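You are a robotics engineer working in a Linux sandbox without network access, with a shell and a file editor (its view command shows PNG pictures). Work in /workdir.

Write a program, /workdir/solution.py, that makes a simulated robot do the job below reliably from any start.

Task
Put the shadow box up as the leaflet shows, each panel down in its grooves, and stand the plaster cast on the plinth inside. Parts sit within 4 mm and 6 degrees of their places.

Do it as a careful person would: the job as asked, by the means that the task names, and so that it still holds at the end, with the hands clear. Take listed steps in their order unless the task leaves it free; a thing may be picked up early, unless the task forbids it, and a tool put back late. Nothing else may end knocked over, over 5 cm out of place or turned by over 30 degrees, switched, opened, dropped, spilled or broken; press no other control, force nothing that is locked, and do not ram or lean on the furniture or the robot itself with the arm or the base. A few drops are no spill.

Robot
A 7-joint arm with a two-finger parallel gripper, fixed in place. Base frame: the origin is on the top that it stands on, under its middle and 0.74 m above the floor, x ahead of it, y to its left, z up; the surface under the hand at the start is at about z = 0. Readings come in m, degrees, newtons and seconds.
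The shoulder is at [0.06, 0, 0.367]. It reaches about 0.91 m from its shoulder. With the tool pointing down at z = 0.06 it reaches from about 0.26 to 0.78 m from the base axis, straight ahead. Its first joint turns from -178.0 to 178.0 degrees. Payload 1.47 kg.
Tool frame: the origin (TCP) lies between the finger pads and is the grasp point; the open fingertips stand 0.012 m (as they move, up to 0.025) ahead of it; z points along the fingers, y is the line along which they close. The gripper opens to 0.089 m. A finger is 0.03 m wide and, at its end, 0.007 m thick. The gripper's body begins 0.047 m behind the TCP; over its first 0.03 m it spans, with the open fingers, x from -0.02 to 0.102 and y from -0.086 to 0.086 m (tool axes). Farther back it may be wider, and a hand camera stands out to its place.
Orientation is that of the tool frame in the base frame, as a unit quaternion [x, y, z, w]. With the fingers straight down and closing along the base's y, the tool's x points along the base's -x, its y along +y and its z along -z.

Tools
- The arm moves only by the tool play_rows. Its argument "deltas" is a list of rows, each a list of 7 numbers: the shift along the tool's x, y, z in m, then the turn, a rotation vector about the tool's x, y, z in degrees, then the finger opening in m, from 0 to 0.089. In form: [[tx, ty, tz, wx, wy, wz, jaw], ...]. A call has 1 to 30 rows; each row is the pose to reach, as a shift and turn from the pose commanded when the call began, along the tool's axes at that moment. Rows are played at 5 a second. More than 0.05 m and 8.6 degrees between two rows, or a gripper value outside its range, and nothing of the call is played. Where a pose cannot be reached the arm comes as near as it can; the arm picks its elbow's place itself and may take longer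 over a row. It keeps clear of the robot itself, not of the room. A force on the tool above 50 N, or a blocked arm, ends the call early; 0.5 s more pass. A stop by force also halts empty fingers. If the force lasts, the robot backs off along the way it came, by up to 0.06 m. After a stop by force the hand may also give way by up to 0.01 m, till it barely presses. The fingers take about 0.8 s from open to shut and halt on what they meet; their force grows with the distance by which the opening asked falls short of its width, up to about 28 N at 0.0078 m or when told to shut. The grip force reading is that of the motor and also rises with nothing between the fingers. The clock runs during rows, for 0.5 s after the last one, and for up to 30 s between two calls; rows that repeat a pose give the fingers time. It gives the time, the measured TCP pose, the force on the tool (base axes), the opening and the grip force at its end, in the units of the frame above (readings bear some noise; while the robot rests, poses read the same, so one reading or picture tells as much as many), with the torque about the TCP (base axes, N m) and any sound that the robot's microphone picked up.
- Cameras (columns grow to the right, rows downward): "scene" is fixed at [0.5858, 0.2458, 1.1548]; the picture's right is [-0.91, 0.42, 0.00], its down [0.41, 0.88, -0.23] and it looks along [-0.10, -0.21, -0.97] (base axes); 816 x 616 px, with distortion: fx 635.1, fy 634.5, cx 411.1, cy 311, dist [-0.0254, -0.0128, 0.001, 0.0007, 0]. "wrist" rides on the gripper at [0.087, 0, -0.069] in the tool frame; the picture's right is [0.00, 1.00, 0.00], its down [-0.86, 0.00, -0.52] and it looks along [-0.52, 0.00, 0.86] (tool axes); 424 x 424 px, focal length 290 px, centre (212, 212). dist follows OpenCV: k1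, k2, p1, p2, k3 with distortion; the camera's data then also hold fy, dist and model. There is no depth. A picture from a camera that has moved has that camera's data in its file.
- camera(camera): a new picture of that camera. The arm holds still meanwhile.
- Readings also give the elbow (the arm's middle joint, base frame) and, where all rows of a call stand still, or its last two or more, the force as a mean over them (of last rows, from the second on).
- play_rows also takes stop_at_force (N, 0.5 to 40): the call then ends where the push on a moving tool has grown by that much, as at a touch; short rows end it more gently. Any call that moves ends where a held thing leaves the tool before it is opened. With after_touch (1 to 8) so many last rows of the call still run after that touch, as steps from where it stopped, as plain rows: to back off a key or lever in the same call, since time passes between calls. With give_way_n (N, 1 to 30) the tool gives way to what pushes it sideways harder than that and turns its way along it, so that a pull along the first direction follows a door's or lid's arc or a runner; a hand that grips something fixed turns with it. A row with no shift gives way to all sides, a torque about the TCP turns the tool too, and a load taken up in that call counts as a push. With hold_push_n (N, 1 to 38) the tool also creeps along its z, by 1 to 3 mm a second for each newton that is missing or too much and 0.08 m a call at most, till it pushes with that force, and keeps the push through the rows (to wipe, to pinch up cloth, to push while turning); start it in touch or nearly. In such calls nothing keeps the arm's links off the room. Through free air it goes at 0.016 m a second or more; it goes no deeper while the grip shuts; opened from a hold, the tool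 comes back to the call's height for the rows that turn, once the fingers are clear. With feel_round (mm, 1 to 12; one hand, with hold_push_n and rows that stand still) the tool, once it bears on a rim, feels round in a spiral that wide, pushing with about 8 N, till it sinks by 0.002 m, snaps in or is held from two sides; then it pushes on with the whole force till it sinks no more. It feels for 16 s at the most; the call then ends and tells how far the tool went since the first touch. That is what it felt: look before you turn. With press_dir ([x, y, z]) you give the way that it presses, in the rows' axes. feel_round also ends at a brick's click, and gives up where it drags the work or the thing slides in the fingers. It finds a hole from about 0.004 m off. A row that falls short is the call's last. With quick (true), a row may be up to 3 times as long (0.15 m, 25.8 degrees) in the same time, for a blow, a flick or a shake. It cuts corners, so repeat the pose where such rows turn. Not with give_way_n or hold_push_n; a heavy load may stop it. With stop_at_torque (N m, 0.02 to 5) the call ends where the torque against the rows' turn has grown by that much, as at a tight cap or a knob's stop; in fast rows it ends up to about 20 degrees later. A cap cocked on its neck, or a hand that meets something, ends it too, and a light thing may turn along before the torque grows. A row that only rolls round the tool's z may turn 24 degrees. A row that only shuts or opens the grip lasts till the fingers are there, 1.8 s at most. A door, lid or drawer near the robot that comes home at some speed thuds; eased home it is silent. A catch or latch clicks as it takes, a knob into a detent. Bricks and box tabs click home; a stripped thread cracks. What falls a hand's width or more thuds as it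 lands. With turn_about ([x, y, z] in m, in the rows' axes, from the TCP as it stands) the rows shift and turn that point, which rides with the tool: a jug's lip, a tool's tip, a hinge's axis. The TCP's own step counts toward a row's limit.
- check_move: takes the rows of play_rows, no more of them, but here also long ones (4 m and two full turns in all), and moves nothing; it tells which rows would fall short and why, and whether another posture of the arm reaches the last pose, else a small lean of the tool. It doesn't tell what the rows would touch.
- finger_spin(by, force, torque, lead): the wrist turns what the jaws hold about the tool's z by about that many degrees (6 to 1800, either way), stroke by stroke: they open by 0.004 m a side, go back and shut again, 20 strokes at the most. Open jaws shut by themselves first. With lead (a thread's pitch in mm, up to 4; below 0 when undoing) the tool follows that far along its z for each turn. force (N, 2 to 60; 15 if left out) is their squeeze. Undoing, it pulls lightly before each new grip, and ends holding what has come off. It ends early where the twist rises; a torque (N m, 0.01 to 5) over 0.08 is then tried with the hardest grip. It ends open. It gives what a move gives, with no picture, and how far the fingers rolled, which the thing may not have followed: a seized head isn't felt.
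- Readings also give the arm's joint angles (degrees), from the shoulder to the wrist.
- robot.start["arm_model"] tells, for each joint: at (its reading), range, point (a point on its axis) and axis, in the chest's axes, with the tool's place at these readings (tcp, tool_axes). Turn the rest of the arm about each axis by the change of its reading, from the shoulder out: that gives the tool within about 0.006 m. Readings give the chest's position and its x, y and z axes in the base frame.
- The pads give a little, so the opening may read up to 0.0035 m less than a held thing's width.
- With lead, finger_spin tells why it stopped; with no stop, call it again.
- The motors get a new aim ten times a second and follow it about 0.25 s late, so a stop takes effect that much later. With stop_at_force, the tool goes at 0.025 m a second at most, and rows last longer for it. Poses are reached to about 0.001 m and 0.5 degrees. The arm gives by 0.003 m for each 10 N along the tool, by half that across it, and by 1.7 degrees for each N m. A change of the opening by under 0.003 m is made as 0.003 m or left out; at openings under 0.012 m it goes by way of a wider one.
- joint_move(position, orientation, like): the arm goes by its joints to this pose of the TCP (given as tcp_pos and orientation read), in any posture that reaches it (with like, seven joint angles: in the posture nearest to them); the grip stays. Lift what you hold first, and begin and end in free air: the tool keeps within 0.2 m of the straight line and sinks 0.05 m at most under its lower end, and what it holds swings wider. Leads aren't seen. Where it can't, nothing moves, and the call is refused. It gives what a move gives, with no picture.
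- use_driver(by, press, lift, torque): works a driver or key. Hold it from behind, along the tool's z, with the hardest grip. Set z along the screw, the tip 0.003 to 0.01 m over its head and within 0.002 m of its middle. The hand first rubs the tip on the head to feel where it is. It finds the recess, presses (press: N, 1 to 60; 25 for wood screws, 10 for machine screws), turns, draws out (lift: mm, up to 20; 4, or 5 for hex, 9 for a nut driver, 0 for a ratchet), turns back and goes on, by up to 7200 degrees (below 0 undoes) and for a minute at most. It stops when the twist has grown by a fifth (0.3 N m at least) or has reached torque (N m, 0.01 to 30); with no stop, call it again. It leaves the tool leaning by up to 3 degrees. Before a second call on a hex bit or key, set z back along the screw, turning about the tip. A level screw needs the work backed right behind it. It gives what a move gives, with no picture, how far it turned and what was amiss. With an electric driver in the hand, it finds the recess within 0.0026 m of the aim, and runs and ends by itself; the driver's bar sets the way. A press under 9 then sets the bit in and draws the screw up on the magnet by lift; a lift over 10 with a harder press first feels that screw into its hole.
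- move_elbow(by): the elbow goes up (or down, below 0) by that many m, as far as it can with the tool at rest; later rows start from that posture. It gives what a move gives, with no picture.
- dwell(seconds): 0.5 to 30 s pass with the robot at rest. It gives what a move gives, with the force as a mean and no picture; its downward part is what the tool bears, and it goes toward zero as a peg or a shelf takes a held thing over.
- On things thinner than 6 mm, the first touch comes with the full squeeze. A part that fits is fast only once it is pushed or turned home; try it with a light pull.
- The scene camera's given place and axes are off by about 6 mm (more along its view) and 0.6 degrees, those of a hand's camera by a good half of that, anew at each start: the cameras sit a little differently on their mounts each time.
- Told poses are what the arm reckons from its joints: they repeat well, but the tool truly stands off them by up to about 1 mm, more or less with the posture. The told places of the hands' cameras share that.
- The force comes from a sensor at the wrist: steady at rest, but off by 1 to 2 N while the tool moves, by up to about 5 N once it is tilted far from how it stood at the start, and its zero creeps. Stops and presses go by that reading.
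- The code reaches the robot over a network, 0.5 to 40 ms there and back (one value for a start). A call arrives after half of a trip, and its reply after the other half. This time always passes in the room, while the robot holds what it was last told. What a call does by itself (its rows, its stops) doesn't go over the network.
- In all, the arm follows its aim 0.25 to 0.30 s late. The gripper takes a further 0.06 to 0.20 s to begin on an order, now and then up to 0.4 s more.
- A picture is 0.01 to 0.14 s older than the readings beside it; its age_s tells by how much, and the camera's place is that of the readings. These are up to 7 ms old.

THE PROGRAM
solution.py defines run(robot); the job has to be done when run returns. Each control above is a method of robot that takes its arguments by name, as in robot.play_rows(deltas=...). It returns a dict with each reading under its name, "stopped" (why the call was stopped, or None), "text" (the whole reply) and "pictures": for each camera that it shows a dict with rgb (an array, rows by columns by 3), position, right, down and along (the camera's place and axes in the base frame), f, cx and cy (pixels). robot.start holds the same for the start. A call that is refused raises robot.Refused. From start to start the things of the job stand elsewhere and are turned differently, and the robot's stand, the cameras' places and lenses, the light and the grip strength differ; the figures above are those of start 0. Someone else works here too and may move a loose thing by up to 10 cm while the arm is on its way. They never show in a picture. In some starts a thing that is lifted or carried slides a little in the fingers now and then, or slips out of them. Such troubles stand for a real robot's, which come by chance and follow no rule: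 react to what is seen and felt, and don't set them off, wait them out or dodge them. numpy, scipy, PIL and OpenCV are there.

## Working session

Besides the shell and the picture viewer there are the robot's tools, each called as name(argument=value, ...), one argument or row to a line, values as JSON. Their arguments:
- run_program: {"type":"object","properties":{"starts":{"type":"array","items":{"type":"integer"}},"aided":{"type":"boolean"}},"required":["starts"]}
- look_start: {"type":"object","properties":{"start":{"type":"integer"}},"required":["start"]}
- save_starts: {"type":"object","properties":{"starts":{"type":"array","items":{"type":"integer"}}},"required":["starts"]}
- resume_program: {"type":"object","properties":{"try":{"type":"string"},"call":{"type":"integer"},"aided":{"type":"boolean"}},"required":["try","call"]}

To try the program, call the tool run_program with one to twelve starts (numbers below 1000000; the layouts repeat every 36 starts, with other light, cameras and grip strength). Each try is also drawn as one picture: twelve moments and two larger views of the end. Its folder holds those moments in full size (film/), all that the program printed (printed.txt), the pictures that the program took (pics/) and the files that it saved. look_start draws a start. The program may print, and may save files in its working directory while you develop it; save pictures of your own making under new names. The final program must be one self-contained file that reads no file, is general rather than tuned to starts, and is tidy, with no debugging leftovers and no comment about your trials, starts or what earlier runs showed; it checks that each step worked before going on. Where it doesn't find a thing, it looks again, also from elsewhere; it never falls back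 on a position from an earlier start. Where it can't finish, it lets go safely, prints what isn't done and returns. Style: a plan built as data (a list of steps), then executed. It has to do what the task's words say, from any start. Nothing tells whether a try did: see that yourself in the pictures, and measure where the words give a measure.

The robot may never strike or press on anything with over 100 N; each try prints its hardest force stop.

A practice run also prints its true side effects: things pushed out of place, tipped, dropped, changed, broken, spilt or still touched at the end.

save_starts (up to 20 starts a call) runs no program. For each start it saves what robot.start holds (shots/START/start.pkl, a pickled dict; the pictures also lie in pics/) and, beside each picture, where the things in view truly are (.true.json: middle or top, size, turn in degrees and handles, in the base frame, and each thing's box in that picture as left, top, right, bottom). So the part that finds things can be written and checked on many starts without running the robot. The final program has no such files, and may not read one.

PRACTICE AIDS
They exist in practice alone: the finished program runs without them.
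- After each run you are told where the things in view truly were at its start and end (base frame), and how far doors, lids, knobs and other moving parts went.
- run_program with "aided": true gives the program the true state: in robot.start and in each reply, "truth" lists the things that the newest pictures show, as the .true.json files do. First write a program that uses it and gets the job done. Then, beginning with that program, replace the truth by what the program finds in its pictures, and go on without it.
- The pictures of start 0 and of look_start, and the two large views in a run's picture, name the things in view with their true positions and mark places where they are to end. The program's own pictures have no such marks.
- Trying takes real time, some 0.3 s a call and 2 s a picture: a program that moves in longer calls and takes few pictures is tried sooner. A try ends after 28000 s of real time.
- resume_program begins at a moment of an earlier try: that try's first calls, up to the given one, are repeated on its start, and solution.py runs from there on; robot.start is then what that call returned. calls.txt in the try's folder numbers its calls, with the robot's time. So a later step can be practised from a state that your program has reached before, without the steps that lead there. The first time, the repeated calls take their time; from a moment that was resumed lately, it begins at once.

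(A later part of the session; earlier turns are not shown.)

```bash
cd /workdir; cat src/10_geometry.py src/25_kit.py src/40_arm.py
```

```text
import contextlib
import functools
import itertools

import cv2
import numpy as np
from scipy.ndimage import gaussian_filter1d, maximum_filter1d
from scipy.spatial import ConvexHull, cKDTree
from scipy.spatial.distance import cdist
from scipy.spatial.transform import Rotation

MM = 0.001
DEG = np.pi / 180
UP = np.array([0.0, 0.0, 1.0])


# ---------------------------------------------------------------- poses (4 x 4 matrices)

def pose(place=(0, 0, 0), axes=np.eye(3)):
    result = np.eye(4)
    result[:3, :3] = axes
    result[:3, 3] = place
    return result


def shift(x=0.0, y=0.0, z=0.0):
    return pose((x, y, z))


def turn(axis, degrees):
    return pose(axes=Rotation.from_euler(axis, degrees, degrees=True).as_matrix())


def twist(step):
    """The pose for a shift and a rotation vector."""
    return pose(step[:3], cv2.Rodrigues(np.array(step[3:6], float))[0])


def untwist(frame):
    return np.r_[frame[:3, 3], Rotation.from_matrix(frame[:3, :3]).as_rotvec()]


def inv(frame):
    return pose(-frame[:3, :3].T @ frame[:3, 3], frame[:3, :3].T)


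def apply(frame, points):
    return np.asarray(points) @ frame[:3, :3].T + frame[:3, 3]


def unit(vectors):
    return vectors / (np.linalg.norm(vectors, axis=-1, keepdims=True) + 1e-12)


def heading(vector):
    return np.degrees(np.arctan2(vector[1], vector[0]))


def wrap(degrees):
    return (degrees + 180) % 360 - 180


def tilt(frame):
    return np.degrees(np.arccos(np.clip(frame[2, 2], -1, 1)))


def upright(place, yaw=0.0):
    return pose(place) @ turn("z", yaw)


def hand_pose(place, yaw, lean=0.0):
    """Fingers down, the camera's side towards yaw; a lean raises that side."""
    return upright(place, yaw) @ turn("x", 180) @ turn("y", lean)


def spread(shifts, turns):
    """How far a pose may be off: three shifts in mm and three turns in degrees."""
    return np.r_[np.multiply(shifts, MM), np.multiply(turns, DEG)]


def apart(first, second, millimetres, degrees):
    """How far two poses differ, in units of this shift and this turn."""
    return np.linalg.norm(untwist(inv(first) @ second) / spread((millimetres,) * 3, (degrees,) * 3))


# ---------------------------------------------------------------- the kit

SOCKET_X, SOCKET_Y = 110, 72
FLOOR_TOP, BOARD_TOP = 18 * MM, 6 * MM
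POST_LENGTH, TENON, PIN = 150, 14, 20
PANEL_HEIGHT = 149
PIVOT_Y = -12


def floor_shape():
    """Origin in the middle of the top face; the front is towards -y."""
    shape = Shape().prism(rectangle(256, 180), -18, 0).ring(0, PIVOT_Y, 9, 2.9)
    for x, y in rectangle(2 * SOCKET_X, 2 * SOCKET_Y):
        shape.loop(rectangle(15, 15, x, y), 0)
    return shape


def post_shape(corner):
    """Origin at the foot of the pin; one groove faces -y and a corner post's second one +x."""
    w, g, d = 11.9, 2.75, 6
    outline = [(w, w), (-w, w), (-w, -w), (-g, -w), (-g, -d), (g, -d), (g, -w), (w, -w)]
    if corner:
        outline += [(w, -g), (d, -g), (d, g), (w, g)]
    shape = Shape().prism(outline, -POST_LENGTH, 0).ring(0, 0, PIN, 1.9)
    return shape.box((-2.5, 2.5), (-2.5, 2.5), (0, PIN - 0.5)).prism(rectangle(14, 14), -POST_LENGTH - TENON, -POST_LENGTH)


def panel_shape(length):
    """Origin in the middle of the top edge."""
    wide, narrow = rectangle(length, 4), rectangle(length - 6, 2.6)
    shape = Shape().prism(wide, 4 - PANEL_HEIGHT, -4)
    return shape.taper(wide, -4, narrow, 0).taper(wide, 4 - PANEL_HEIGHT, narrow, -PANEL_HEIGHT)


def plate_shape(length, width, thickness, hole_x, hole_y):
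    """Origin in the middle of the top face."""
    shape = Shape().prism(rectangle(length, width), -thickness, 0)
    return shape.ring(hole_x, hole_y, 0, 3.6).ring(-hole_x, hole_y, 0, 3.6)


def plinth_shape():
    """Origin in the middle of the top."""
    return Shape().turned([(-21.4, 29), (-1, 29)]).ring(0, 0, -1, 29).ring(0, 0, -21.2, 29).ring(0, 0, 0, 16.6)


def cast_shape():
    """Origin in the middle of the mouth."""
    profile = [(0, 16), (7.3, 16), (14.5, 6.6), (19.4, 14), (23.6, 17.5), (25.6, 19), (41.2, 22.9), (53, 22.15), (59, 19.1),
               (68.2, 10.9), (75.8, 10), (88, 15), (91, 15)]
    shape = Shape().turned([(z - 91, radius) for z, radius in profile])
    return shape.ring(0, 0, 0, 15).ring(0, 0, 0, 10.9).ring(0, 0, -83.7, 16).ring(0, 0, -91, 16)


class Kind:
    """A sort of thing: how it looks, how it may stand or lie, how it is held and how it goes into its place.

    colour gives the ranges of redness, blueness and lightness against the room's grey.
    rests are the ways in which it is laid out and falls those in which it may land, each as
    (height of its lowest point in mm, range of yaws, turn about its x, turn about its y).
    twins are the turns about its z that leave its outline the same, and turns those that leave it wholly the same.
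    entry is how far it travels from first meeting its seat till it is home; gap is the fingers' room beside it."""

    def __init__(self, name, shape, colour=(), rests=(), falls=(), twins=(0,), turns=(0,), holds=(), entry=0, gap=8):
        self.name, self.shape, self.colour = name, shape, np.array(colour)
        self.holds, self.entry, self.gap = sorted(holds, key=lambda hold: hold.cost), entry * MM, gap * MM
        self.twins, self.turns = ([turn("z", degrees) for degrees in spins] for spins in (twins, turns))
        self.skin, self.creases = shape.skin(), shape.creases()
        outline = self.creases[0].astype(float)
        self.middle = (outline.min(0) + outline.max(0)) / 2
        self.core = self.middle + 0.6 * (outline[np.linspace(0, len(outline) - 1, 12).astype(int)] - self.middle)
        self.rests, self.falls = ([self._lying(*way) for way in ways] for ways in (rests, falls))

    def _lying(self, base, yaws, about_x=0, about_y=0):
        frame = turn("x", about_x) @ turn("y", about_y) @ pose(-self.middle)
        return shift(z=base * MM - apply(frame, self.skin)[:, 2].min()) @ frame, yaws


class Hold:
    """A way to hold a part: the tool's pose on it, the width between the pads and how little it is liked.

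    clear is how far the hand draws back till the fingers are clear of the part. With a hold that isn't direct,
    the part has to be put down and taken anew before it can go into its place."""

    def __init__(self, on_part, width, cost, clear=40, direct=True):
        self.on_part = self.way_in = self.raised = on_part
        self.width = self.span = width * MM
        self.cost, self.clear, self.direct = cost, max(clear, 40) * MM, direct


def holds(width, depth, yaws, leans=(0,), asides=(0,), backs=(0,), cost=0.0, direct=True):
    """Holds with the TCP depth mm under the part's origin, aside mm towards the camera and back mm less deep."""
    return [Hold(turn("z", yaw) @ hand_pose((aside * MM, 0, -depth * MM), 0, lean) @ shift(z=-back * MM), width,
                 cost + abs(lean) / 30 + (lean < 0) * 0.5 + abs(back - backs[0]) / 4 + abs(aside - asides[0]) / 25,
                 min(depth - back + 32, 65), direct)
            for yaw in yaws for lean in leans for aside in asides for back in backs]


def edge_holds(edge, length, height, cost):
    """Holds on one edge of a fallen panel. Where the hand can't lie in the panel's plane, it comes in tipped
    about the edge, with one finger under it, and then raises the panel about its far edge."""
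    found = []
    for yaw, aside, lean, depth, tipped in itertools.product(ENDS, np.linspace(-1, 1, 7) * (length / 2 - 18), (0, 30, -30, 55, -55),
                                                             (20, 5, -5, -13), (0, 20, -20, 33, -33, 45, -45)):
        on_edge = turn("z", yaw) @ hand_pose((aside * MM, 0, -depth * MM), 0, lean)
        covered = depth + 25 * np.cos(lean * DEG) + 16 * abs(np.sin(lean * DEG))
        hold = Hold(edge @ on_edge, 4, cost + abs(aside) / 80 + abs(lean) / 30 + (20 - depth) ** 2 / 300 + abs(tipped) / 20, 65, False)
        across = covered * np.tan(tipped * DEG) * MM
        hold.span += abs(across)
        hold.way_in = edge @ turn("x", tipped) @ shift(y=-across / 2) @ on_edge
        hold.raised = edge @ shift(z=-height * MM) @ turn("x", tipped) @ shift(z=height * MM) @ on_edge
        found.append(hold)
    return found


ROUND, SQUARE, ENDS = range(0, 360, 15), range(0, 360, 90), (0, 180)
LEANS = range(12, 90, 10)
LIGHT_WOOD = (0.12, 0.4), (-0.45, -0.15), (-0.8, 0.5)
DARK_WOOD = (0.1, 0.5), (-0.35, -0.03), (-1.9, -0.5)
WHITE = (-0.06, 0.2), (-0.08, 0.06), (-1.1, 1.0)


def post_kind(name, corner, colour):
    ways = holds(24, 20, SQUARE, (0, 12, 22, 30)) + holds(24, 30, SQUARE, (45, -45, 60, -60), backs=(16, 20, 24, 28), cost=3)
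    ways += [hold for depth in (80, 50, 110) for hold in holds(24, depth, SQUARE, (90, -90), backs=(15, 19), cost=9, direct=False)]
    return Kind(name, post_shape(corner), colour, [(7, 90)], [(0, 180, 90), (6, 180, 90), (18, 180, 90)] + [(4, 360, lean) for lean in LEANS],
                twins=SQUARE, entry=TENON, holds=ways)


def side_edge(length, side):
    """The frame of a panel's upright edge, set like the panel's own frame on its top edge."""
    return shift(side * length / 2 * MM, 0, -PANEL_HEIGHT / 2 * MM) @ turn("y", side * 90)


def panel_kind(name, length, colour):
    falls = [(2, 180, 90), (18, 180, 90), (24, 180)] + [(4, 360, lean, side) for lean in LEANS for side in (0, 90)]
    ways = holds(4, 30, ENDS, asides=length / 2 - np.array([55, 40, 25])) + edge_holds(np.eye(4), length, PANEL_HEIGHT, 9)
    ways += [hold for side in (1, -1) for hold in edge_holds(side_edge(length, side), PANEL_HEIGHT, length, 10)]
    return Kind(name, panel_shape(length), colour, [(8, 180)], falls, turns=ENDS, entry=POST_LENGTH, gap=12, holds=ways)


def plate_falls():
    return [(2, 180), (18, 180), (176, 180), (4, 180, 90)] + [(6, 360, 0, lean) for lean in LEANS]


STAND = Kind("robot's stand", Shape().box((-145, 142), (-125, 215), (0, 75)).box((-60, 110), (-55, 55), (0, 400)))
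RACK = Kind("rack", Shape().box((-118, 118), (-16, 16), (6, 21)))
HOLDER = Kind("holder", Shape().box((-8, 8), (-13, 13), (6, 28)))
BOARD = Kind("parts board", Shape().box((-130, 130), (-155, 155), (0, 6)), ((-0.6, -0.12), (0.1, 0.5), (-2.0, 0.5)))
LEAFLET = Kind("leaflet", Shape().prism(rectangle(420, 2), -297, 0), ((-0.08, 0.05), (-0.08, 0.06), (0.05, 1.0)),
               [(5, 360, 30)])
FLOOR = Kind("stage floor", floor_shape(), ((-0.05, 0.03), (0.035, 0.14), (-0.7, 0.05)), [(0, 180)], twins=ENDS)
CORNER_POST = post_kind("corner post", True, DARK_WOOD)
END_POST = post_kind("end post", False, LIGHT_WOOD)
PLINTH = Kind("plinth", plinth_shape(), ((0.08, 0.45), (-0.3, 0.0), (-1.5, -0.15)), [(4, 1)], [(22, 1), (4, 180, 90)],
              turns=ROUND, entry=9, holds=holds(58, -2, ROUND, backs=(0, 3)) + holds(58, 11, ROUND, (15, 30, 45), backs=(15, 19), cost=1))
CAST = Kind("cast", cast_shape(), WHITE, [(5, 1), (2, 360, 90)], [(18, 1), (36, 1), (18, 360, 90)], turns=ROUND, entry=6,
            holds=holds(45.5, 38, ROUND) + holds(30, 3, ROUND, cost=2)
            + holds(45, 45, ENDS, (40, 50, 60, -30, -40, -50), backs=(0, 5, 10, 14))
            + holds(45, 45, ENDS, (90, -90), backs=(5, 10), cost=9, direct=False))
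BACK_PANEL = panel_kind("back panel", 206, ((-0.14, 0.06), (-0.14, 0.1), (-3.0, -0.95)))
RED_PANEL = panel_kind("red panel", 130, ((0.4, 1.5), (-0.25, 0.25), (-3.0, 0.0)))
WHITE_PANEL = panel_kind("white panel", 130, WHITE)
RAIL = Kind("tie rail", plate_shape(168, 24, 10, SOCKET_Y, 0), ((0.12, 0.35), (-0.4, -0.15), (-0.4, 0.6)),
            [(4, 180)], plate_falls(), turns=ENDS, entry=PIN, gap=6,
            holds=holds(24, -17, ENDS, asides=(0, 15, -15, 30, -30, 45, -45, 60, -60), backs=(0, 2, 4)))
ROOF = Kind("roof shade", plate_shape(244, 56, 6, SOCKET_X, 16), ((-0.05, 0.03), (0.02, 0.1), (-1.2, -0.35)),
            [(14, 180)], plate_falls(), twins=ENDS, entry=PIN - 10,
            holds=holds(56, -11, ENDS, asides=(25, 0), backs=(0, 3, 6, 8)))
PANELS = RED_PANEL, BACK_PANEL, WHITE_PANEL
POSTS = END_POST, CORNER_POST
KIT = [*PANELS, END_POST, END_POST, CORNER_POST, CORNER_POST, ROOF, RAIL, RAIL, PLINTH, CAST]


class Step:
    """One part to be fitted; its place is given in the floor's frame, in mm and degrees."""

    def __init__(self, name, kind, x, y, z, yaw):
        self.name, self.kind, self.place = name, kind, upright(np.array([x, y, z]) * MM, yaw)


PLAN = [
    Step("back left post", CORNER_POST, -SOCKET_X, SOCKET_Y, POST_LENGTH, 0),
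    Step("back right post", CORNER_POST, SOCKET_X, SOCKET_Y, POST_LENGTH, -90),
    Step("front left post", END_POST, -SOCKET_X, -SOCKET_Y, POST_LENGTH, 180),
    Step("front right post", END_POST, SOCKET_X, -SOCKET_Y, POST_LENGTH, 180),
    Step("plinth", PLINTH, 0, PIVOT_Y, 22, 0),
    Step("plaster cast", CAST, 0, PIVOT_Y, 22 - 6 + 91, 0),
    Step("back panel", BACK_PANEL, 0, SOCKET_Y, PANEL_HEIGHT, 0),
    Step("red panel", RED_PANEL, -SOCKET_X, 0, PANEL_HEIGHT, 90),
    Step("white panel", WHITE_PANEL, SOCKET_X, 0, PANEL_HEIGHT, 90),
    Step("left tie rail", RAIL, -SOCKET_X, 0, POST_LENGTH + 10, 90),
    Step("right tie rail", RAIL, SOCKET_X, 0, POST_LENGTH + 10, 90),
    Step("roof shade", ROOF, 0, SOCKET_Y - 16, POST_LENGTH + 16, 0),
]


# ---------------------------------------------------------------- the arm

EASY = 5.0


class Trouble(Exception):
    """A step didn't work out."""


class Refusal(Trouble):
    """The robot wouldn't make a move."""


class Kinematics:
    """Picks postures with the elbow up and the joints clear of their limits."""

    def __init__(self, start):
        model = start["arm_model"]
        chest = pose(start["chest position"], np.transpose(start["chest axes"]))
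        self.at = np.radians(model["at"])
        self.limits = np.radians(model["range"]) + np.radians([4, -4])
        self.points = apply(chest, model["point"])
        self.axes = unit(np.array(model["axis"]) @ chest[:3, :3].T)
        self.tool = chest @ pose(model["tcp"], Rotation.from_matrix(np.transpose(model["tool_axes"])).as_matrix())

    def forward(self, joints):
        """The tool's pose, and a point and the direction of each joint's axis."""
        rotation, offset, points, axes = np.eye(3), np.zeros(3), np.empty((7, 3)), np.empty((7, 3))
        for i, angle in enumerate(joints - self.at):
            points[i], axes[i] = rotation @ self.points[i] + offset, rotation @ self.axes[i]
            rotation = rotation @ cv2.Rodrigues(self.axes[i] * angle)[0]
            offset = points[i] - rotation @ self.points[i]
        return pose(offset, rotation) @ self.tool, points, axes

    def forearm(self, joints):
        """Points along the middle of the forearm, from the wrist to the elbow."""
        _, points, axes = self.forward(joints)
        return np.r_[points[4] - np.arange(0, 0.3, 0.04)[:, None] * axes[4], points[3:4]]

    def descend(self, target, joints):
        scale = np.array([1, 1, 1, 0.3, 0.3, 0.3])
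        low, high = self.limits.T
        for _ in range(30):
            frame, points, axes = self.forward(joints)
            miss = scale * np.append(target[:3, 3] - frame[:3, 3], cv2.Rodrigues(target[:3, :3] @ frame[:3, :3].T)[0])
            if miss @ miss < (0.3 * MM) ** 2:
                return joints
            slopes = np.hstack([np.cross(axes, frame[:3, 3] - points), axes]).T * scale[:, None]
            for _ in range(2):
                step = slopes.T @ np.linalg.solve(slopes @ slopes.T + 3e-4 * np.eye(6), miss)
                slopes[:, (step < 0) & (joints <= low) | (step > 0) & (joints >= high)] = 0
            joints = np.clip(joints + step * min(1, 0.5 / (abs(step).max() + 1e-9)), low, high)
        return None

    @staticmethod
    def strain(joints):
        """Grows with a swung elbow, a stretched or folded arm and a wrist that is straight or near its limits."""
        j = np.degrees(joints)
        return (abs(j[2]) / 60 + abs(j[4]) / 120 + 4 * (abs(j[4]) > 120) + max(0, 48 - j[3]) / 12 + max(0, j[3] - 163) / 5
                + max(0, -50 - j[1]) / 10 + max(0, abs(j[6]) - 150) / 15 + max(0, -75 - j[5]) / 10 + max(0, 17 - abs(j[5])) / 5)

    def plan(self, *targets):
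        """The strain and the joint angles of the easiest posture that reaches all these poses in turn.

        Close to the base the wrist may have to be flipped, so that the hand hangs in under the forearm."""
        wrist = targets[0][:3, 3] - 0.25 * targets[0][:3, 2] - self.points[0]
        azimuth = heading(wrist)
        roll = wrap(azimuth - heading(targets[0][:3, 1]) - 90)
        seeds = [(0, [azimuth, 10, 0, 115, 0, 55, np.clip(roll, -160, 160)])]
        seeds += [(0.8, [azimuth - swing, 10, swing, 115, 0, 55, roll if abs(roll) < 120 else 150 * np.sign(swing)])
                  for swing in (35, -35)]
        if min(np.hypot(*target[:2, 3]) for target in targets) < 0.32:
            seeds += [(6, [azimuth + 30 * side, -15, -30 * side, 140, 160 * side, -55, wrap(roll + 195 * side)]) for side in (1, -1)]
        best = np.inf, None
        for least, seed in seeds:
            postures = [np.radians(seed)]
            for target in targets:
                if best[0] > least and postures[-1] is not None:
                    postures.append(self.descend(target, postures[-1]))
            if len(postures) > 1 and postures[-1] is not None:
                whirl = np.degrees(np.ptp([joints[4] for joints in postures[1:]]))
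                best = min(best, (max(map(self.strain, postures[1:])) + max(0, whirl - 15) / 12, postures[1:]), key=lambda way: way[0])
        return best

    def posture(self, *targets):
        postures = self.plan(*targets)[1]
        if postures is None:
            raise Trouble("a pose is out of reach")
        return np.degrees(postures[0])


class Arm:
    """Moves the robot and keeps its latest readings."""

    def __init__(self, robot):
        self.robot = robot
        self.state = robot.start
        self.kinematics = Kinematics(robot.start)
        self.jaw = min(robot.start["opening"], 0.089)
        self.mount_error = np.eye(4)
        self.bias = np.zeros(3)
        self.aim = self.tool

    @property
    def tool(self):
        """The tool's pose, reckoned like the places of the camera."""
        return pose(self.state["tcp_pos"] + self.bias, Rotation.from_quat(self.state["orientation"]).as_matrix())

    @property
    def opening(self):
        return self.state["opening"]

    def look(self):
        view = View(self.robot.camera(camera="wrist")["pictures"]["wrist"], self.opening, self.mount_error)
        change = view.tool[:3, 3] - self.tool[:3, 3]
        self.bias, self.aim = self.bias + change, pose(change) @ self.aim
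        return view

    def rest(self, seconds=0.5):
        """Waits, and gives the mean force meanwhile."""
        self.state = self.robot.dwell(seconds=seconds)
        return np.array(self.state.get("mean force", self.state["force"]))

    @property
    def joints(self):
        return np.array(self.state["joint angles"])

    def reach(self, target, joints):
        """Goes to a pose by the joints, through free air; gives the reason if it was stopped."""
        try:
            self.state = self.robot.joint_move(position=(target[:3, 3] - self.bias).tolist(),
                                               orientation=Rotation.from_matrix(target[:3, :3]).as_quat().tolist(),
                                               like=joints.tolist())
        except self.robot.Refused as refusal:
            raise Refusal(f"a move was refused ({refusal})") from None
        self.aim = self.tool if self.state["stopped"] else target
        return self.state["stopped"]

    def swing(self, target, *later):
        """Goes to a pose by the joints, in a posture that also reaches the later poses."""
        return self.reach(target, self.kinematics.posture(target, *later))

    def stages(self, end):
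        """Joint angles in short steps towards quite another posture, with the arm held high and the wrist nearly straight."""
        start, azimuth = self.joints, heading(self.tool[:3, 3])
        marks, stages = [start], []
        if abs(start[2]) > 70:
            marks += [[start[0], 0, start[2], 105, *start[4:]], [wrap(start[0] + start[2]), 0, 0, 105, *start[4:]]]
        for share, side in ((0, start), (0.5, start), (0.5, end), (1, end)):
            between = np.clip(start + share * (end - start), -166, 166)
            marks.append([azimuth, -20, 0, 130, between[4], 20 * np.sign(side[5]), between[6]])
        for last, mark in zip(marks, marks[1:]):
            stages += list(np.linspace(last, mark, int(abs(np.subtract(mark, last))[:4].max() / 65) + 2)[1:])
        return stages

    def play(self, steps, **options):
        """Plays rows and keeps track of the pose that is commanded after them."""
        self.state = self.robot.play_rows(deltas=[[*map(float, step[:3]), *np.degrees(step[3:]).tolist(), float(self.jaw)]
                                                  for step in steps], **options)
        stopped, last = self.state["stopped"], steps[-1]
        if "hold_push_n" in options:
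            self.aim = self.tool
        elif not stopped:
            self.aim = twist(untwist(self.aim @ twist(last)))
            if apart(self.aim, self.tool, 8, 4) > 1:
                stopped, self.aim = "the arm fell short", self.tool
        elif "on the row's line" in stopped:
            self.aim = self.aim @ twist(last * (apply(inv(self.aim), self.tool[:3, 3]) @ last[:3]) / (last[:3] @ last[:3]))
        else:
            self.aim = self.tool
        return stopped

    def glide(self, target, speed=0.15, **options):
        """Goes straight to a pose; gives the reason if it was stopped."""
        step = untwist(inv(self.aim) @ target)
        rows = int(max(np.linalg.norm(step[:3]) / min(speed / 5, 0.045), np.linalg.norm(step[3:]) / (7 * DEG))) + 1
        if rows > 30:
            return self.glide(self.aim @ twist(step / 2), speed, **options) or self.glide(target, speed, **options)
        return self.play(step * np.linspace(0, 1, rows + 1)[1:, None], **options)

    def line(self, target, *later):
        """Poses along the straight way to a pose, with the hand rolling the way that its last joint allows."""
        start, joints = self.aim, self.kinematics.posture(target, *later)
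        allowed = heading(target[:3, 3]) - heading(start[:3, 3]) - joints[6] + self.joints[6]
        roll = allowed + wrap(heading(target[:3, 1]) - heading(start[:3, 1]) - allowed)
        tip = untwist(turn("z", -roll) @ target @ inv(start))[3:]
        way = target[:3, 3] - start[:3, 3]
        count = int(max(np.linalg.norm(way) / 0.025, np.hypot(roll, np.linalg.norm(tip) / DEG) / 7)) + 1
        return [upright(start[:3, 3] + s * way, s * roll) @ twist(np.r_[0, 0, 0, s * tip]) @ pose(axes=start[:3, :3])
                for s in np.linspace(0, 1, count + 1)]

    def rows(self, poses):
        """Poses in short steps through all of these."""
        rows = []
        for last, target in zip([self.aim, *poses], poses):
            step = untwist(inv(last) @ target)
            count = int(max(np.linalg.norm(step[:3]) / 0.035, np.linalg.norm(step[3:]) / (7.5 * DEG))) + 1
            rows += [last @ twist(step * s) for s in np.linspace(0, 1, count + 1)[1:]]
        return rows

    def can_follow(self, poses):
        """Whether the arm can go through these poses from its posture without straining or whirling a joint."""
        joints = np.radians(self.joints)
        for row in self.rows(poses):
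            before, joints = joints, self.kinematics.descend(row, joints)
            if joints is None or abs(joints - before).max() > 17 * DEG or self.kinematics.strain(joints) > EASY:
                return False
        return True

    def follow(self, poses):
        """Goes through a row of poses; gives the reason if it was stopped."""
        rows = self.rows(poses)
        for first in range(0, len(rows), 23):
            stopped = self.play([untwist(inv(self.aim) @ row) for row in rows[first:first + 23]])
            if stopped:
                return stopped
        return None

    def set_jaw(self, opening):
        self.jaw = float(np.clip(opening, 0, 0.089))
        self.play(np.zeros((2, 6)))
```

```bash
cd /workdir; cat src/50_bench.py src/60_planner.py; cat devhead.py drops.py
```

```text
# ---------------------------------------------------------------- what stands where

class Thing:
    """Something on the table. Its pose is None while it is missing; step is the step that it has fulfilled."""

    def __init__(self, kind, frame=None):
        self.kind, self.pose, self.step, self.views, self.astray = kind, frame, None, [], False

    @property
    def solid(self):
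        return self.kind.shape, self.pose

    @property
    def middle(self):
        return apply(self.pose, self.kind.middle)


def near(kind, frame, place, metres, degrees):
    """Whether a part at this pose sits at that place, in any of the turns that leave it the same."""
    if np.linalg.norm(apply(frame, kind.middle) - apply(place, kind.middle)) > metres:
        return False
    if len(kind.turns) == len(ROUND):
        return tilt(inv(place) @ frame) < degrees
    return any(np.linalg.norm(untwist(inv(place @ spin) @ frame)[3:]) < degrees * DEG for spin in kind.turns)


class Bench:
    """All that is known of the things on the table."""

    def __init__(self):
        self.floor, self.leaflet = Thing(FLOOR), Thing(LEAFLET)
        self.parts = [Thing(kind) for kind in KIT]
        self.fixtures = [Thing(STAND, np.eye(4))]
        self.boards, self.grey = [], None

    def others(self, *but):
        things = [*self.fixtures, self.leaflet, self.floor, *self.parts]
        return [thing for thing in things if thing.pose is not None and thing not in but]

    def solids(self, *but):
        return [thing.solid for thing in self.others(*but)]

    def obstacles(self, *but):
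        return np.concatenate([apply(thing.pose, thing.kind.skin) for thing in self.others(*but)])

    def ground(self, points):
        """The height of the table or board under each point."""
        heights = np.zeros(len(points))
        for frame, half in self.boards:
            heights[(abs(apply(inv(frame), points)[:, :2]) < half).all(1)] = BOARD_TOP
        return heights

    def on_table(self, points):
        """Which points lie among the things that stand on the table, and so surely over it."""
        outlines = [apply(frame, np.c_[rectangle(*2 * half), np.zeros(4)]) for frame, half in self.boards]
        outlines += [apply(thing.pose, thing.kind.shape.corners) for thing in (self.floor, self.fixtures[0])]
        sides = ConvexHull(np.concatenate(outlines)[:, :2]).equations
        return (points[..., :2] @ sides[:, :2].T + sides[:, 2]).max(-1) < 0

    def built(self):
        return [part for part in self.parts if part.step]

    def undone(self):
        return [step for step in PLAN if all(part.step is not step for part in self.parts)]

    def move_floor(self, frame):
        for part in self.built():
            part.pose = frame @ inv(self.floor.pose) @ part.pose
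        self.floor.pose = frame

    def identify(self, thing, views, leeway, ways):
        """Fits a thing to the views in each of these turns, which look alike, and gives the best fit."""
        if thing.kind in PANELS and tilt(thing.pose) < 5:
            leeway = leeway * [1, 1, 0.05, 0.5, 0.1, 1]
        axes = upright(thing.middle, heading(thing.pose[:3, 0]))
        return max((fit(views, [(thing.kind.shape, thing.pose @ way)], leeway, self.solids(thing), axes) for way in ways),
                   key=lambda result: result.score)

    def calibrate(self, views):
        """Fits the floor and the camera's seat on the hand together, beginning from several seats."""
        mount_error, outcomes = views[0].mount_error, []
        for x, y in itertools.product((-4 * MM, 0, 4 * MM), repeat=2):
            mount_error[:] = shift(x, y)
            result = fit(views, [self.floor.solid], spread((5, 5, 0.3), (0.03, 0.03, 2)),
                         mount_leeway=spread((2.5, 2.5, 5), (0.4, 0.4, 0.4)), widths=(6, 4, 2.5, 1.5, 0.9, 0.6))
            outcomes.append((result, mount_error.copy()))
        result, mount_error[:] = max(outcomes, key=lambda outcome: outcome[0].score)
        trace("cal", result, mount_error, [round(outcome[0].share, 2) for outcome in outcomes])
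        self.floor.pose = result.pose
        self.floor.pose = self.identify(self.floor, views, spread((1, 1, 0.05), (0.02, 0.02, 0.3)), FLOOR.twins).pose

    def find(self, finder, thing, spots, fallen=False):
        """Searches for a missing thing and notes its pose if it shows."""
        kind = thing.kind
        ways = kind.rests + kind.falls if fallen else kind.rests
        frame, merit = finder.locate(kind, ways, spots, 2.0 if fallen else 0.6)
        trace("find", kind.name, float(merit), frame)
        if merit < 0.35:
            return
        thing.pose = frame
        if kind in PANELS and not fallen:
            thing.pose = upright((*frame[:2, 3], kind.rests[0][0][2, 3]), heading(frame[:3, 0]))
        if kind is FLOOR:
            thing.pose = upright((*frame[:2, 3], FLOOR_TOP), heading(frame[:3, 0]))
            thing.pose = self.identify(thing, finder.views, spread((5, 5, 0.1), (0.02, 0.02, 2)), kind.twins).pose
        elif kind is not LEAFLET:
            ends = [pose(2 * kind.middle) @ turn("x", 180) @ way for way in kind.twins if kind in POSTS and tilt(frame) > 40]
            result = self.identify(thing, finder.views, spread((3, 3, 3), (3, 2, 3)), kind.twins + ends)
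            trace("   fit", result, result.pose)
            thing.pose = result.pose if result.share > 0.35 and (not fallen or finder.free(kind, result.pose[None])[0]) else None
        if thing.pose is not None and kind in PANELS and thing.pose[2, 2] < 0:
            thing.pose = thing.pose @ pose(2 * kind.middle) @ turn("x", 180)
        if thing.pose is not None:
            finder.add(thing.solid)
            thing.views, thing.astray = finder.views if fallen else [], fallen

    def add_fixtures(self, finder, kind):
        """Notes the holders of the panels, or the rack of the posts, once those have been found in them."""
        fixtures = []
        standing = [part for part in self.parts if part.pose is not None]
        if kind is WHITE_PANEL:
            for panel in (part for part in standing if part.kind in PANELS):
                ground = upright(panel.middle * [1, 1, 0], heading(panel.pose[:3, 0]))
                fixtures += [Thing(HOLDER, ground @ shift(side * panel.kind.skin[:, 0].max())) for side in (-0.6, 0.6)]
        feet = np.array([part.middle * [1, 1, 0] for part in standing if part.kind in POSTS])
        if kind is CORNER_POST and len(feet) == 4:
            fixtures.append(Thing(RACK, upright(feet.mean(0), heading(np.linalg.svd(feet - feet.mean(0))[2][0]))))
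        for fixture in fixtures:
            self.fixtures.append(fixture)
            finder.add(fixture.solid)

    def find_boards(self, finder):
        ticks = np.arange(-1, 1, 0.005)
        points = np.stack(np.meshgrid(ticks, ticks, [BOARD_TOP]), -1).reshape(-1, 3)
        votes = np.zeros(len(points))
        for scan in finder.scans:
            scan.prepare(BOARD)
            votes += scan.coloured(points) * (np.linalg.norm(points - scan.view.camera[:3, 3], axis=1) < 0.9)
        blue = cv2.morphologyEx(np.uint8(votes > 0).reshape(len(ticks), -1), cv2.MORPH_OPEN, np.ones((3, 3)))
        blue = cv2.morphologyEx(blue, cv2.MORPH_CLOSE, np.ones((9, 9)))
        for outline in sorted(cv2.findContours(blue, cv2.RETR_EXTERNAL, cv2.CHAIN_APPROX_SIMPLE)[0], key=cv2.contourArea)[-2:]:
            middle, size, yaw = cv2.minAreaRect(np.float32(ticks[outline]))
            self.boards.append((upright((*middle, 0), yaw), np.array(size) / 2))
            trace("board", *self.boards[-1])

    def take_stock(self, views):
        """Finds the parts as they are laid out."""
        finder = Finder(views, self.grey, self.solids())
        self.find(finder, self.leaflet, spots_near(self.floor.middle, 0.65))
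        for part in self.parts:
            self.find(finder, part, spots_near(self.floor.middle, 0.62))
            self.add_fixtures(finder, part.kind)
        self.find_boards(finder)

    def review(self, views, spots):
        """Checks the parts that may have moved against new views, and searches these spots for all that are missing."""
        for part in self.parts:
            if part.pose is not None and (not part.step or part.kind is CAST):
                result = fit(views, [part.solid], spread((2, 2, 1), (0.5, 0.5, 1)), self.solids(part))
                trace("review", part.kind.name, result, inv(part.pose) @ result.pose)
                if result.sought > 18 and result.share < 0.35:
                    part.pose = part.step = None
        finder = Finder(views, self.grey, self.solids())
        for part in self.parts:
            if part.pose is None:
                self.find(finder, part, spots, fallen=True)
                self.judge(part)

    def judge(self, part):
        """Notes which step a part fulfils as it stands, if any, and gives that step."""
        part.step = None
        if part.pose is not None:
            part.step = next((step for step in self.undone() if step.kind is part.kind
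                              and near(part.kind, part.pose, self.floor.pose @ step.place, 4 * MM, 6)), None)
        if part.step:
            part.pose, part.views = self.floor.pose @ part.step.place, []
        return part.step


# ---------------------------------------------------------------- choosing grips and ways

def approach(tool, distance):
    """The pose from which the hand comes to this one: from above, and the last of the way along the fingers."""
    along = min(distance, 0.065)
    return shift(z=distance - along) @ tool @ shift(z=-along)


def squared(part):
    """The part's pose as the jaws will take it: a round part's y is level."""
    if part.kind not in (PLINTH, CAST):
        return part.pose
    z = part.pose[:3, 2]
    y = unit(np.cross(UP, z)) if tilt(part.pose) > 6 else unit(np.cross(z, [1, 0, 0]))
    return pose(part.pose[:3, 3], np.c_[np.cross(y, z), y, z])


def level(tool, middle, most):
    """Turns a grip about the part's middle till the jaws close level, if that takes at most so many degrees."""
    roll = np.degrees(np.arcsin(tool[2, 1]))
    if abs(roll) > most:
        return tool
    axis = unit(np.cross(tool[:3, 1], UP))
    return pose(middle) @ twist(np.r_[0, 0, 0, -roll * DEG * axis]) @ pose(-middle) @ tool


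def room(solids, obstacles):
    """How far the obstacle points keep from the solids, up to 3 cm."""
    least = 0.03
    for shape, frame in solids:
        low, high = shape.bounds()
        points = apply(inv(frame), obstacles)
        least = shape.distance(points[((points > low - least) & (points < high + least)).all(1)]).min(initial=least)
    return least


def settled(kind, frame):
    """The pose with the same axes in which a thing rests on the table at the origin."""
    frame = pose(axes=frame[:3, :3]) @ pose(-kind.middle)
    return shift(z=-apply(frame, kind.skin)[:, 2].min()) @ frame


class Grip:
    """A hold on a particular part, with the opening to come in with."""

    def __init__(self, part, hold, gap):
        self.part, self.hold, self.opening = part, hold, min(hold.span + 2 * gap, 0.089)

    def tool(self):
        kind = self.part.kind
        return level(squared(self.part) @ self.hold.way_in, self.part.middle, 0 if kind in PANELS else 20 if kind in (*POSTS, CAST) else 6)


class Planner:
    def __init__(self, arm, bench):
        self.arm, self.bench = arm, bench
        self.failed = []

    def awkwardness(self, tool, opening, obstacles, rise=0.11, most_strain=EASY):
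        """The cost of bringing the tool to this pose; infinite if it can't be done."""
        hand = hand_shape(round(opening, 3))
        corners = apply(tool, hand.corners)
        if tool[2, 2] > -0.4 or (corners[:, 2] - self.bench.ground(corners)).min() < 0.5 * MM:
            return np.inf
        nearby, least = obstacles[np.linalg.norm(obstacles[:, :2] - tool[:2, 3], axis=1) < 0.3], np.inf
        for back in (0, 0.015, 0.03, 0.05, 0.075, 0.11):
            least = min(least, room([(hand, approach(tool, back))], nearby))
            if least < 0.7 * MM:
                return np.inf
        strain, postures = self.arm.kinematics.plan(approach(tool, rise), tool)
        if strain > most_strain:
            return np.inf
        forearm = self.arm.kinematics.forearm(postures[-1])
        if min(forearm[:, 2].min(), cdist(forearm, obstacles[np.hypot(*obstacles[:, :2].T) > 0.13]).min()) < 0.075:
            return np.inf
        return strain + 3 * max(0, 1 - least / 0.012) ** 2

    def rate(self, part, hold, obstacles):
        """The cost of taking a part like this, with the fingers coming in closer to it where there is little room."""
        for extra, gap in enumerate((part.kind.gap, (part.kind.gap + 2.5 * MM) / 2, 2.5 * MM)):
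            grip = Grip(part, hold, gap)
            tool = grip.tool()
            cost = self.awkwardness(tool, grip.opening, obstacles) + extra * 0.7
            if np.isfinite(cost):
                break
        if np.isfinite(cost) and (room([(hand_shape(round(grip.opening, 3)), hold.way_in)], part.kind.skin) < 0.5 * MM
                                  or room([(bite_shape(grip.opening, hold.width), tool)], obstacles) < 0):
            cost = np.inf
        return cost + 4 * sum(apart(other, tool, 15, 25) < 1 for other in self.failed), grip

    def goal(self, step, part, in_hand, opening, known=None):
        """The cheapest of the turns in which the part may go to its place; a post may be parked there turned wrongly."""
        obstacles, known = self.bench.obstacles(part), {} if known is None else known
        ways = [(0, spin) for spin in step.kind.turns] + [(8 if tilt(part.pose) < 40 else 2, spin) for spin in step.kind.twins[1:] if step.kind in POSTS]
        least, best = np.inf, step.place
        for cost, spin in ways:
            if cost < least - 0.2:
                tool = self.bench.floor.pose @ step.place @ spin @ inv(in_hand)
                key = opening, *np.round(tool, 4).flat
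                if key not in known:
                    known[key] = self.awkwardness(tool, opening, obstacles, max(0.11, step.kind.entry + 0.035), 2 * EASY)
                if cost + known[key] < least:
                    least, best = cost + known[key], step.place @ spin
        return least, best

    def choose(self, step, parts):
        """The easiest grip on one of these parts for a step, if there is any."""
        least, best = np.inf, None
        for part in parts:
            obstacles, known = self.bench.obstacles(part), {}
            for hold in step.kind.holds:
                if hold.cost > least - 0.2:
                    break
                cost, grip = self.rate(part, hold, obstacles)
                cost += hold.cost
                if cost < least - 0.2 and hold.direct:
                    cost += self.goal(step, part, inv(hold.on_part), grip.opening, known)[0]
                if cost < least - 0.2:
                    least, best = cost, grip
        trace("choose", float(least), best and best.hold.way_in, best and best.opening, best and best.hold.direct)
        return best

    def berth(self, part, stance, opening, needs):
        """A free place nearby where a part can be set down in this stance and one tool pose of each group reached."""
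        bench, here = self.bench, self.arm.tool[:3, 3]
        obstacles = bench.obstacles(part)
        flat = cKDTree(obstacles[:, :2])
        footprint = np.unique(np.round(apply(stance, part.kind.skin) * [1, 1, 0] / 0.012), axis=0) * 0.012
        spots = spots_near(here, 0.5)[::7]
        spots = spots[abs(np.hypot(*spots.T) - 0.48) < 0.17]
        places = []
        for yaw in range(0, 360, 20):
            points = np.c_[spots, np.zeros(len(spots))][:, None] + apply(turn("z", yaw), footprint)
            clearance = np.minimum(flat.query(points[..., :2], distance_upper_bound=0.08)[0].min(1), 0.08)
            ground = bench.ground(points.reshape(-1, 3)).reshape(len(spots), -1)
            for i in np.nonzero((clearance > 0.02) & bench.on_table(points).all(1) & (np.ptp(ground, axis=1) == 0))[0]:
                place = upright((*spots[i], ground[i, 0]), yaw) @ stance
                twisting = abs(wrap(heading((place @ needs[0][0])[:3, 1]) - heading(self.arm.tool[:3, 1])))
                places.append((5 * np.linalg.norm(spots[i] - here[:2]) + 20 * (0.08 - clearance[i]) + twisting / 150, place))
        least, best = np.inf, None
        for cost, place in sorted(places, key=lambda way: way[0])[:900:3]:
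            for tools in needs:
                if cost < least - 0.3:
                    cost += min(self.awkwardness(place @ tool, opening, obstacles) for tool in tools)
            if cost < least - 0.3:
                least, best = cost, place
        trace("berth", float(least), best, len(places))
        if best is None:
            raise Trouble(f"there is no room to set the {part.kind.name} down")
        return best

    def clearing(self, part):
        """A short way along which a part can be dragged so that it has more room, and the tool's pose on top of it."""
        bench, (shape, frame) = self.bench, part.solid
        skin, obstacles = apply(frame, part.kind.skin), bench.obstacles(part)
        beside = obstacles[obstacles[:, 2] > skin[:, 2].min() + 5 * MM]
        grips = [Grip(part, hold, part.kind.gap) for hold in part.kind.holds[:40]]
        hands = [(hand_shape(round(grip.opening, 3)), grip.tool()) for grip in grips if grip.tool()[2, 2] < -0.4][:6]
        nearby = obstacles[np.linalg.norm(obstacles - part.middle, axis=1) < 0.35]
        now, ways = room([part.solid], beside), []
        for length, way in itertools.product((0.025, 0.045, 0.07, 0.1), (turn("z", yaw)[:3, 0] for yaw in range(0, 360, 20))):
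            rooms = [room([(shape, pose(share * length * way) @ frame)], beside) for share in (0.15, 0.4, 0.7, 1)]
            if min(rooms) > min(now, 4 * MM) - MM and bench.on_table(part.middle + length * way):
                for_hand = max((room([(hand, pose(length * way) @ tool)], nearby) for hand, tool in hands), default=0)
                ways.append((min(for_hand, 0.015) + 0.5 * rooms[-1] + 0.2 * rooms[1] - 0.1 * length, length * way))
        extent = (part.kind.skin[:, 0].max() - 0.015) * frame[:3, 0]
        pads = np.c_[rectangle(0.03, 0.014), np.full(4, fingertip(0))]
        for lean, (_, way) in itertools.product((0, 20, 35, 50), sorted(ways, key=lambda way: -way[0])[:6]):
            leaning, options = twist(np.r_[0, 0, 0, lean * DEG * unit(np.cross(UP, way))]), []
            for share, yaw in itertools.product((0, 0.5, -0.5, 0.9, -0.9), range(0, 360, 30)):
                tool, spot = leaning @ hand_pose((0, 0, 0), yaw), part.middle + share * extent
                tips = apply(tool, pads)
                spot[2] = skin[np.hypot(*(skin - spot)[:, :2].T) < 0.012, 2].max(initial=spot[2])
                tool = pose(spot - tips[tips[:, 2] < tips[:, 2].min() + 2 * MM].mean(0)) @ tool
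                cost = self.awkwardness(tool, 0, obstacles)
                if np.isfinite(cost):
                    options.append((cost + self.awkwardness(pose(way) @ tool, 0, obstacles) + 2 * abs(share), tool))
            cost, tool = min(options, key=lambda option: option[0], default=(np.inf, None))
            if np.isfinite(cost):
                return tool, way
        part.pose = None
        raise Trouble(f"there is no way to take the {part.kind.name}")

    def route(self, poses, held, in_hand):
        """Raises the poses of a straight way for the held part as far as the things in between ask."""
        target = poses[-1].copy()
        obstacles, hand = self.bench.obstacles(held), hand_shape(round(self.arm.opening, 3))
        heights = []
        for tool in poses:
            tool[2, 3] = min(poses[0][2, 3], target[2, 3]) if tool is not poses[0] else tool[2, 3]
            nearby = obstacles[np.linalg.norm(obstacles[:, :2] - tool[:2, 3], axis=1) < 0.3]
            tool[2, 3] += max(0, 0.04 - apply(tool @ in_hand, held.kind.skin)[:, 2].min())
            while room([(hand, tool), (held.kind.shape, tool @ in_hand)], nearby) < 0.025 and tool[2, 3] < 0.5:
                tool[2, 3] += 0.01
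            heights.append(tool[2, 3])
        heights = maximum_filter1d(heights, 3)
        heights[-1] = max(heights[-1], target[2, 3])
        for tool, height in zip(poses, np.minimum(np.maximum.accumulate(heights), np.maximum.accumulate(heights[::-1])[::-1])):
            tool[2, 3] = height
        return poses + [target]




import pickle
np.set_printoptions(precision=2,suppress=True,linewidth=200)
_U=spread((1,1,1),(1,1,1))
_N=[0]; _ARM=[None]
def trace(tag,*a):
    out=[]
    for x in a:
        if isinstance(x,Fit): out.append('share %.2f sup %d'%(x.share,x.sought))
        elif isinstance(x,np.ndarray) and x.shape==(4,4): out.append(str(untwist(x)/_U).replace('  ',' ').replace('  ',' ').replace('  ',' '))
        elif isinstance(x,float): out.append('%.4f'%x)
        else: out.append(str(x).replace('\n','; ')[:330])
    with open('trace.txt','a') as f: _print('  t%.0f v%d %s:'%(_ARM[0].state['time_s'] if _ARM[0] else 0,_N[0]-1,tag),*out,file=f)
import builtins; _print=builtins.print
def print(*a):
    with open('trace.txt','a') as f: _print(*a,file=f)
    if str(a[0])!='==': _print(*a)
_init=Arm.__init__
def _i(self,robot): _init(self,_Rob(robot)); _ARM[0]=self
Arm.__init__=_i
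def _look(self):
    r=self.robot.camera(camera="wrist"); p=r["pictures"]["wrist"]
    v=View(p,self.opening,self.mount_error); ch=v.tool[:3,3]-self.tool[:3,3]; self.bias,self.aim=self.bias+ch,pose(ch)@self.aim
    q={k:w for k,w in p.items() if k!='rgb'}; q['png']=cv2.imencode('.png',np.asarray(p['rgb']))[1]
    J=_JOB[0]
    pickle.dump(dict(pic=q,opening=self.opening,me=self.mount_error.copy(),truth=r.get('truth'),t=self.state['time_s'],
        parts=[(a.kind.name,a.pose,a.step is not None,a is J.held) for a in J.bench.others()],grey=J.bench.grey,boards=J.bench.boards,in_hand=J.in_hand),open('v%03d.pkl'%_N[0],'wb')); _N[0]+=1
    T=r.get('truth')
    if T and J.held:
        k=J.held.kind; P=v.tool@J.in_hand; c=apply(P,(k.skin.max(0)+k.skin.min(0))/2)
        t=min(T,key=lambda t:np.linalg.norm(c-t['centre'])); trace('TRUTH',t['name'],(apply(inv(v.tool),t['centre'])-apply(inv(v.tool),c))/MM,t['tilt'])
    return v
Arm.look=_look
_LOG=[]
class _Rob:
    def __init__(s,r): s.r=r; s.start=r.start; s.Refused=r.Refused
    def __getattr__(s,n):
        def f(**k):
            x=getattr(s.r,n)(**k)
            if n!='camera':
                _LOG.append((n,k,{a:b for a,b in x.items() if a not in('pictures','truth')})); pickle.dump(_LOG[-1],open('log.pkl','ab'))
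            return x
        return f

_JOB=[None]; _ji=Job.__init__
def _j(self,robot): _ji(self,robot); _JOB[0]=self
Job.__init__=_j

import time
_R=np.random.default_rng(int(time.time()))
_D=[0]; _S=[0]
def snap(job,tag):
    pic=job.arm.robot.camera(camera='scene'); _S[0]+=1
    cv2.imwrite('s%02d_%s.png'%(_S[0],tag),np.asarray(pic['pictures']['scene']['rgb'])[...,::-1])
    pickle.dump(pic.get('truth'),open('s%02d.pkl'%_S[0],'wb'))
_seat=Job.seat
def _drop_seat(job,step):
    if DROPS.get(step.name,0)<=0: return _seat(job,step)
    DROPS[step.name]-=1; arm,p=job.arm,job.held; _TRIES[0]=0
    _,place=job.planner.goal(step,p,job.in_hand,job.grip.opening)
    tg=shift(z=step.kind.entry+0.038)@job.bench.floor.pose@place@inv(job.in_hand)
    if abs(arm.kinematics.posture(tg)[4])>120: return _seat(job,step)
    rows,last=[],arm.aim
    for target in job.planner.route(arm.line(tg),p,job.in_hand):
        st=untwist(inv(last)@target); c=int(max(np.linalg.norm(st[:3])/0.035,np.linalg.norm(st[3:])/(7.5*DEG)))+1
        rows+=[last@twist(st*s) for s in np.linspace(0,1,c+1)[1:]]; last=target
    n=int(_R.integers(0,len(rows))); k=max(0,n-15)
    if k: arm.follow(rows[:k])
    steps=[untwist(inv(arm.aim)@r) for r in rows[k:n+3]]; w=job.grip.hold.width+0.008
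    arm.state=arm.robot.play_rows(deltas=[[*map(float,s[:3]),*np.degrees(s[3:]).tolist(),0.0 if i+k<n else w] for i,s in enumerate(steps)]); arm.aim=arm.tool
    arm.set_jaw(w); arm.set_jaw(0); print('DROP',step.name,n,len(rows),arm.opening)
    job.check_hold(); _seat(job,step)
Job.seat=_drop_seat
_TRIES=[0]; _tackle=Job.tackle; _LAST=[None]
class Enough(Exception): pass
def _t(job,step):
    if step is not _LAST[0]: _TRIES[0]=0
    _LAST[0]=step; _TRIES[0]+=1
    if _TRIES[0]>LIMIT or step.name==STOP: raise Enough()
    _tackle(job,step)
Job.tackle=_t
_review=Bench.review
def _rv(b,views,spots):
    _review(b,views,spots); snap(_JOB[0],'review')
Bench.review=_rv
KN={k.name:k for k in (FLOOR,CORNER_POST,END_POST,PLINTH,CAST,BACK_PANEL,RED_PANEL,WHITE_PANEL,RAIL,ROOF,STAND,RACK,HOLDER,LEAFLET)}
def run(robot):
    job=Job(robot); b=job.bench
    if RESUME:
        d=pickle.load(open('/workdir/runs/%s/v%03d.pkl'%RESUME,'rb')); b.parts=[]; b.fixtures=[]; b.grey=d['grey']; b.boards=d['boards']; job.arm.mount_error[:]=d['me']
        for n,T,s,h in d['parts']:
            k=KN[n]
            if k is FLOOR: b.floor.pose=T
            elif k is LEAFLET: b.leaflet.pose=T
            elif k in KIT: b.parts.append(Thing(k,None if h else T))
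            else: b.fixtures.append(Thing(k,T))
        for p in b.parts: b.judge(p)
        for k in set(KIT): b.parts+=[Thing(k) for _ in range(KIT.count(k)-sum(p.kind is k for p in b.parts))]
        b.parts.sort(key=lambda p:KIT.index(p.kind)); job.arm.look()
        if job.arm.opening>0.002 and robot.start['gripper_force']>5 and any(h for *_,h in d['parts']):
            p=next(p for p in b.parts if p.pose is None); job.in_hand=d['in_hand']; job.arm.jaw=0; p.pose=job.origin=job.arm.tool@job.in_hand
            job.grip=Grip(p,min(p.kind.holds,key=lambda h:apart(inv(h.on_part),job.in_hand,10,10)),p.kind.gap)
            try: job.seat(b.undone()[0])
            except Trouble as e: print(e)
    else: job.survey()
    try: job.work()
    except (Enough,Trouble): print('enough at',_LAST[0].name)
    job.move(job.aloft(shift(z=0.04)@job.arm.aim))
```

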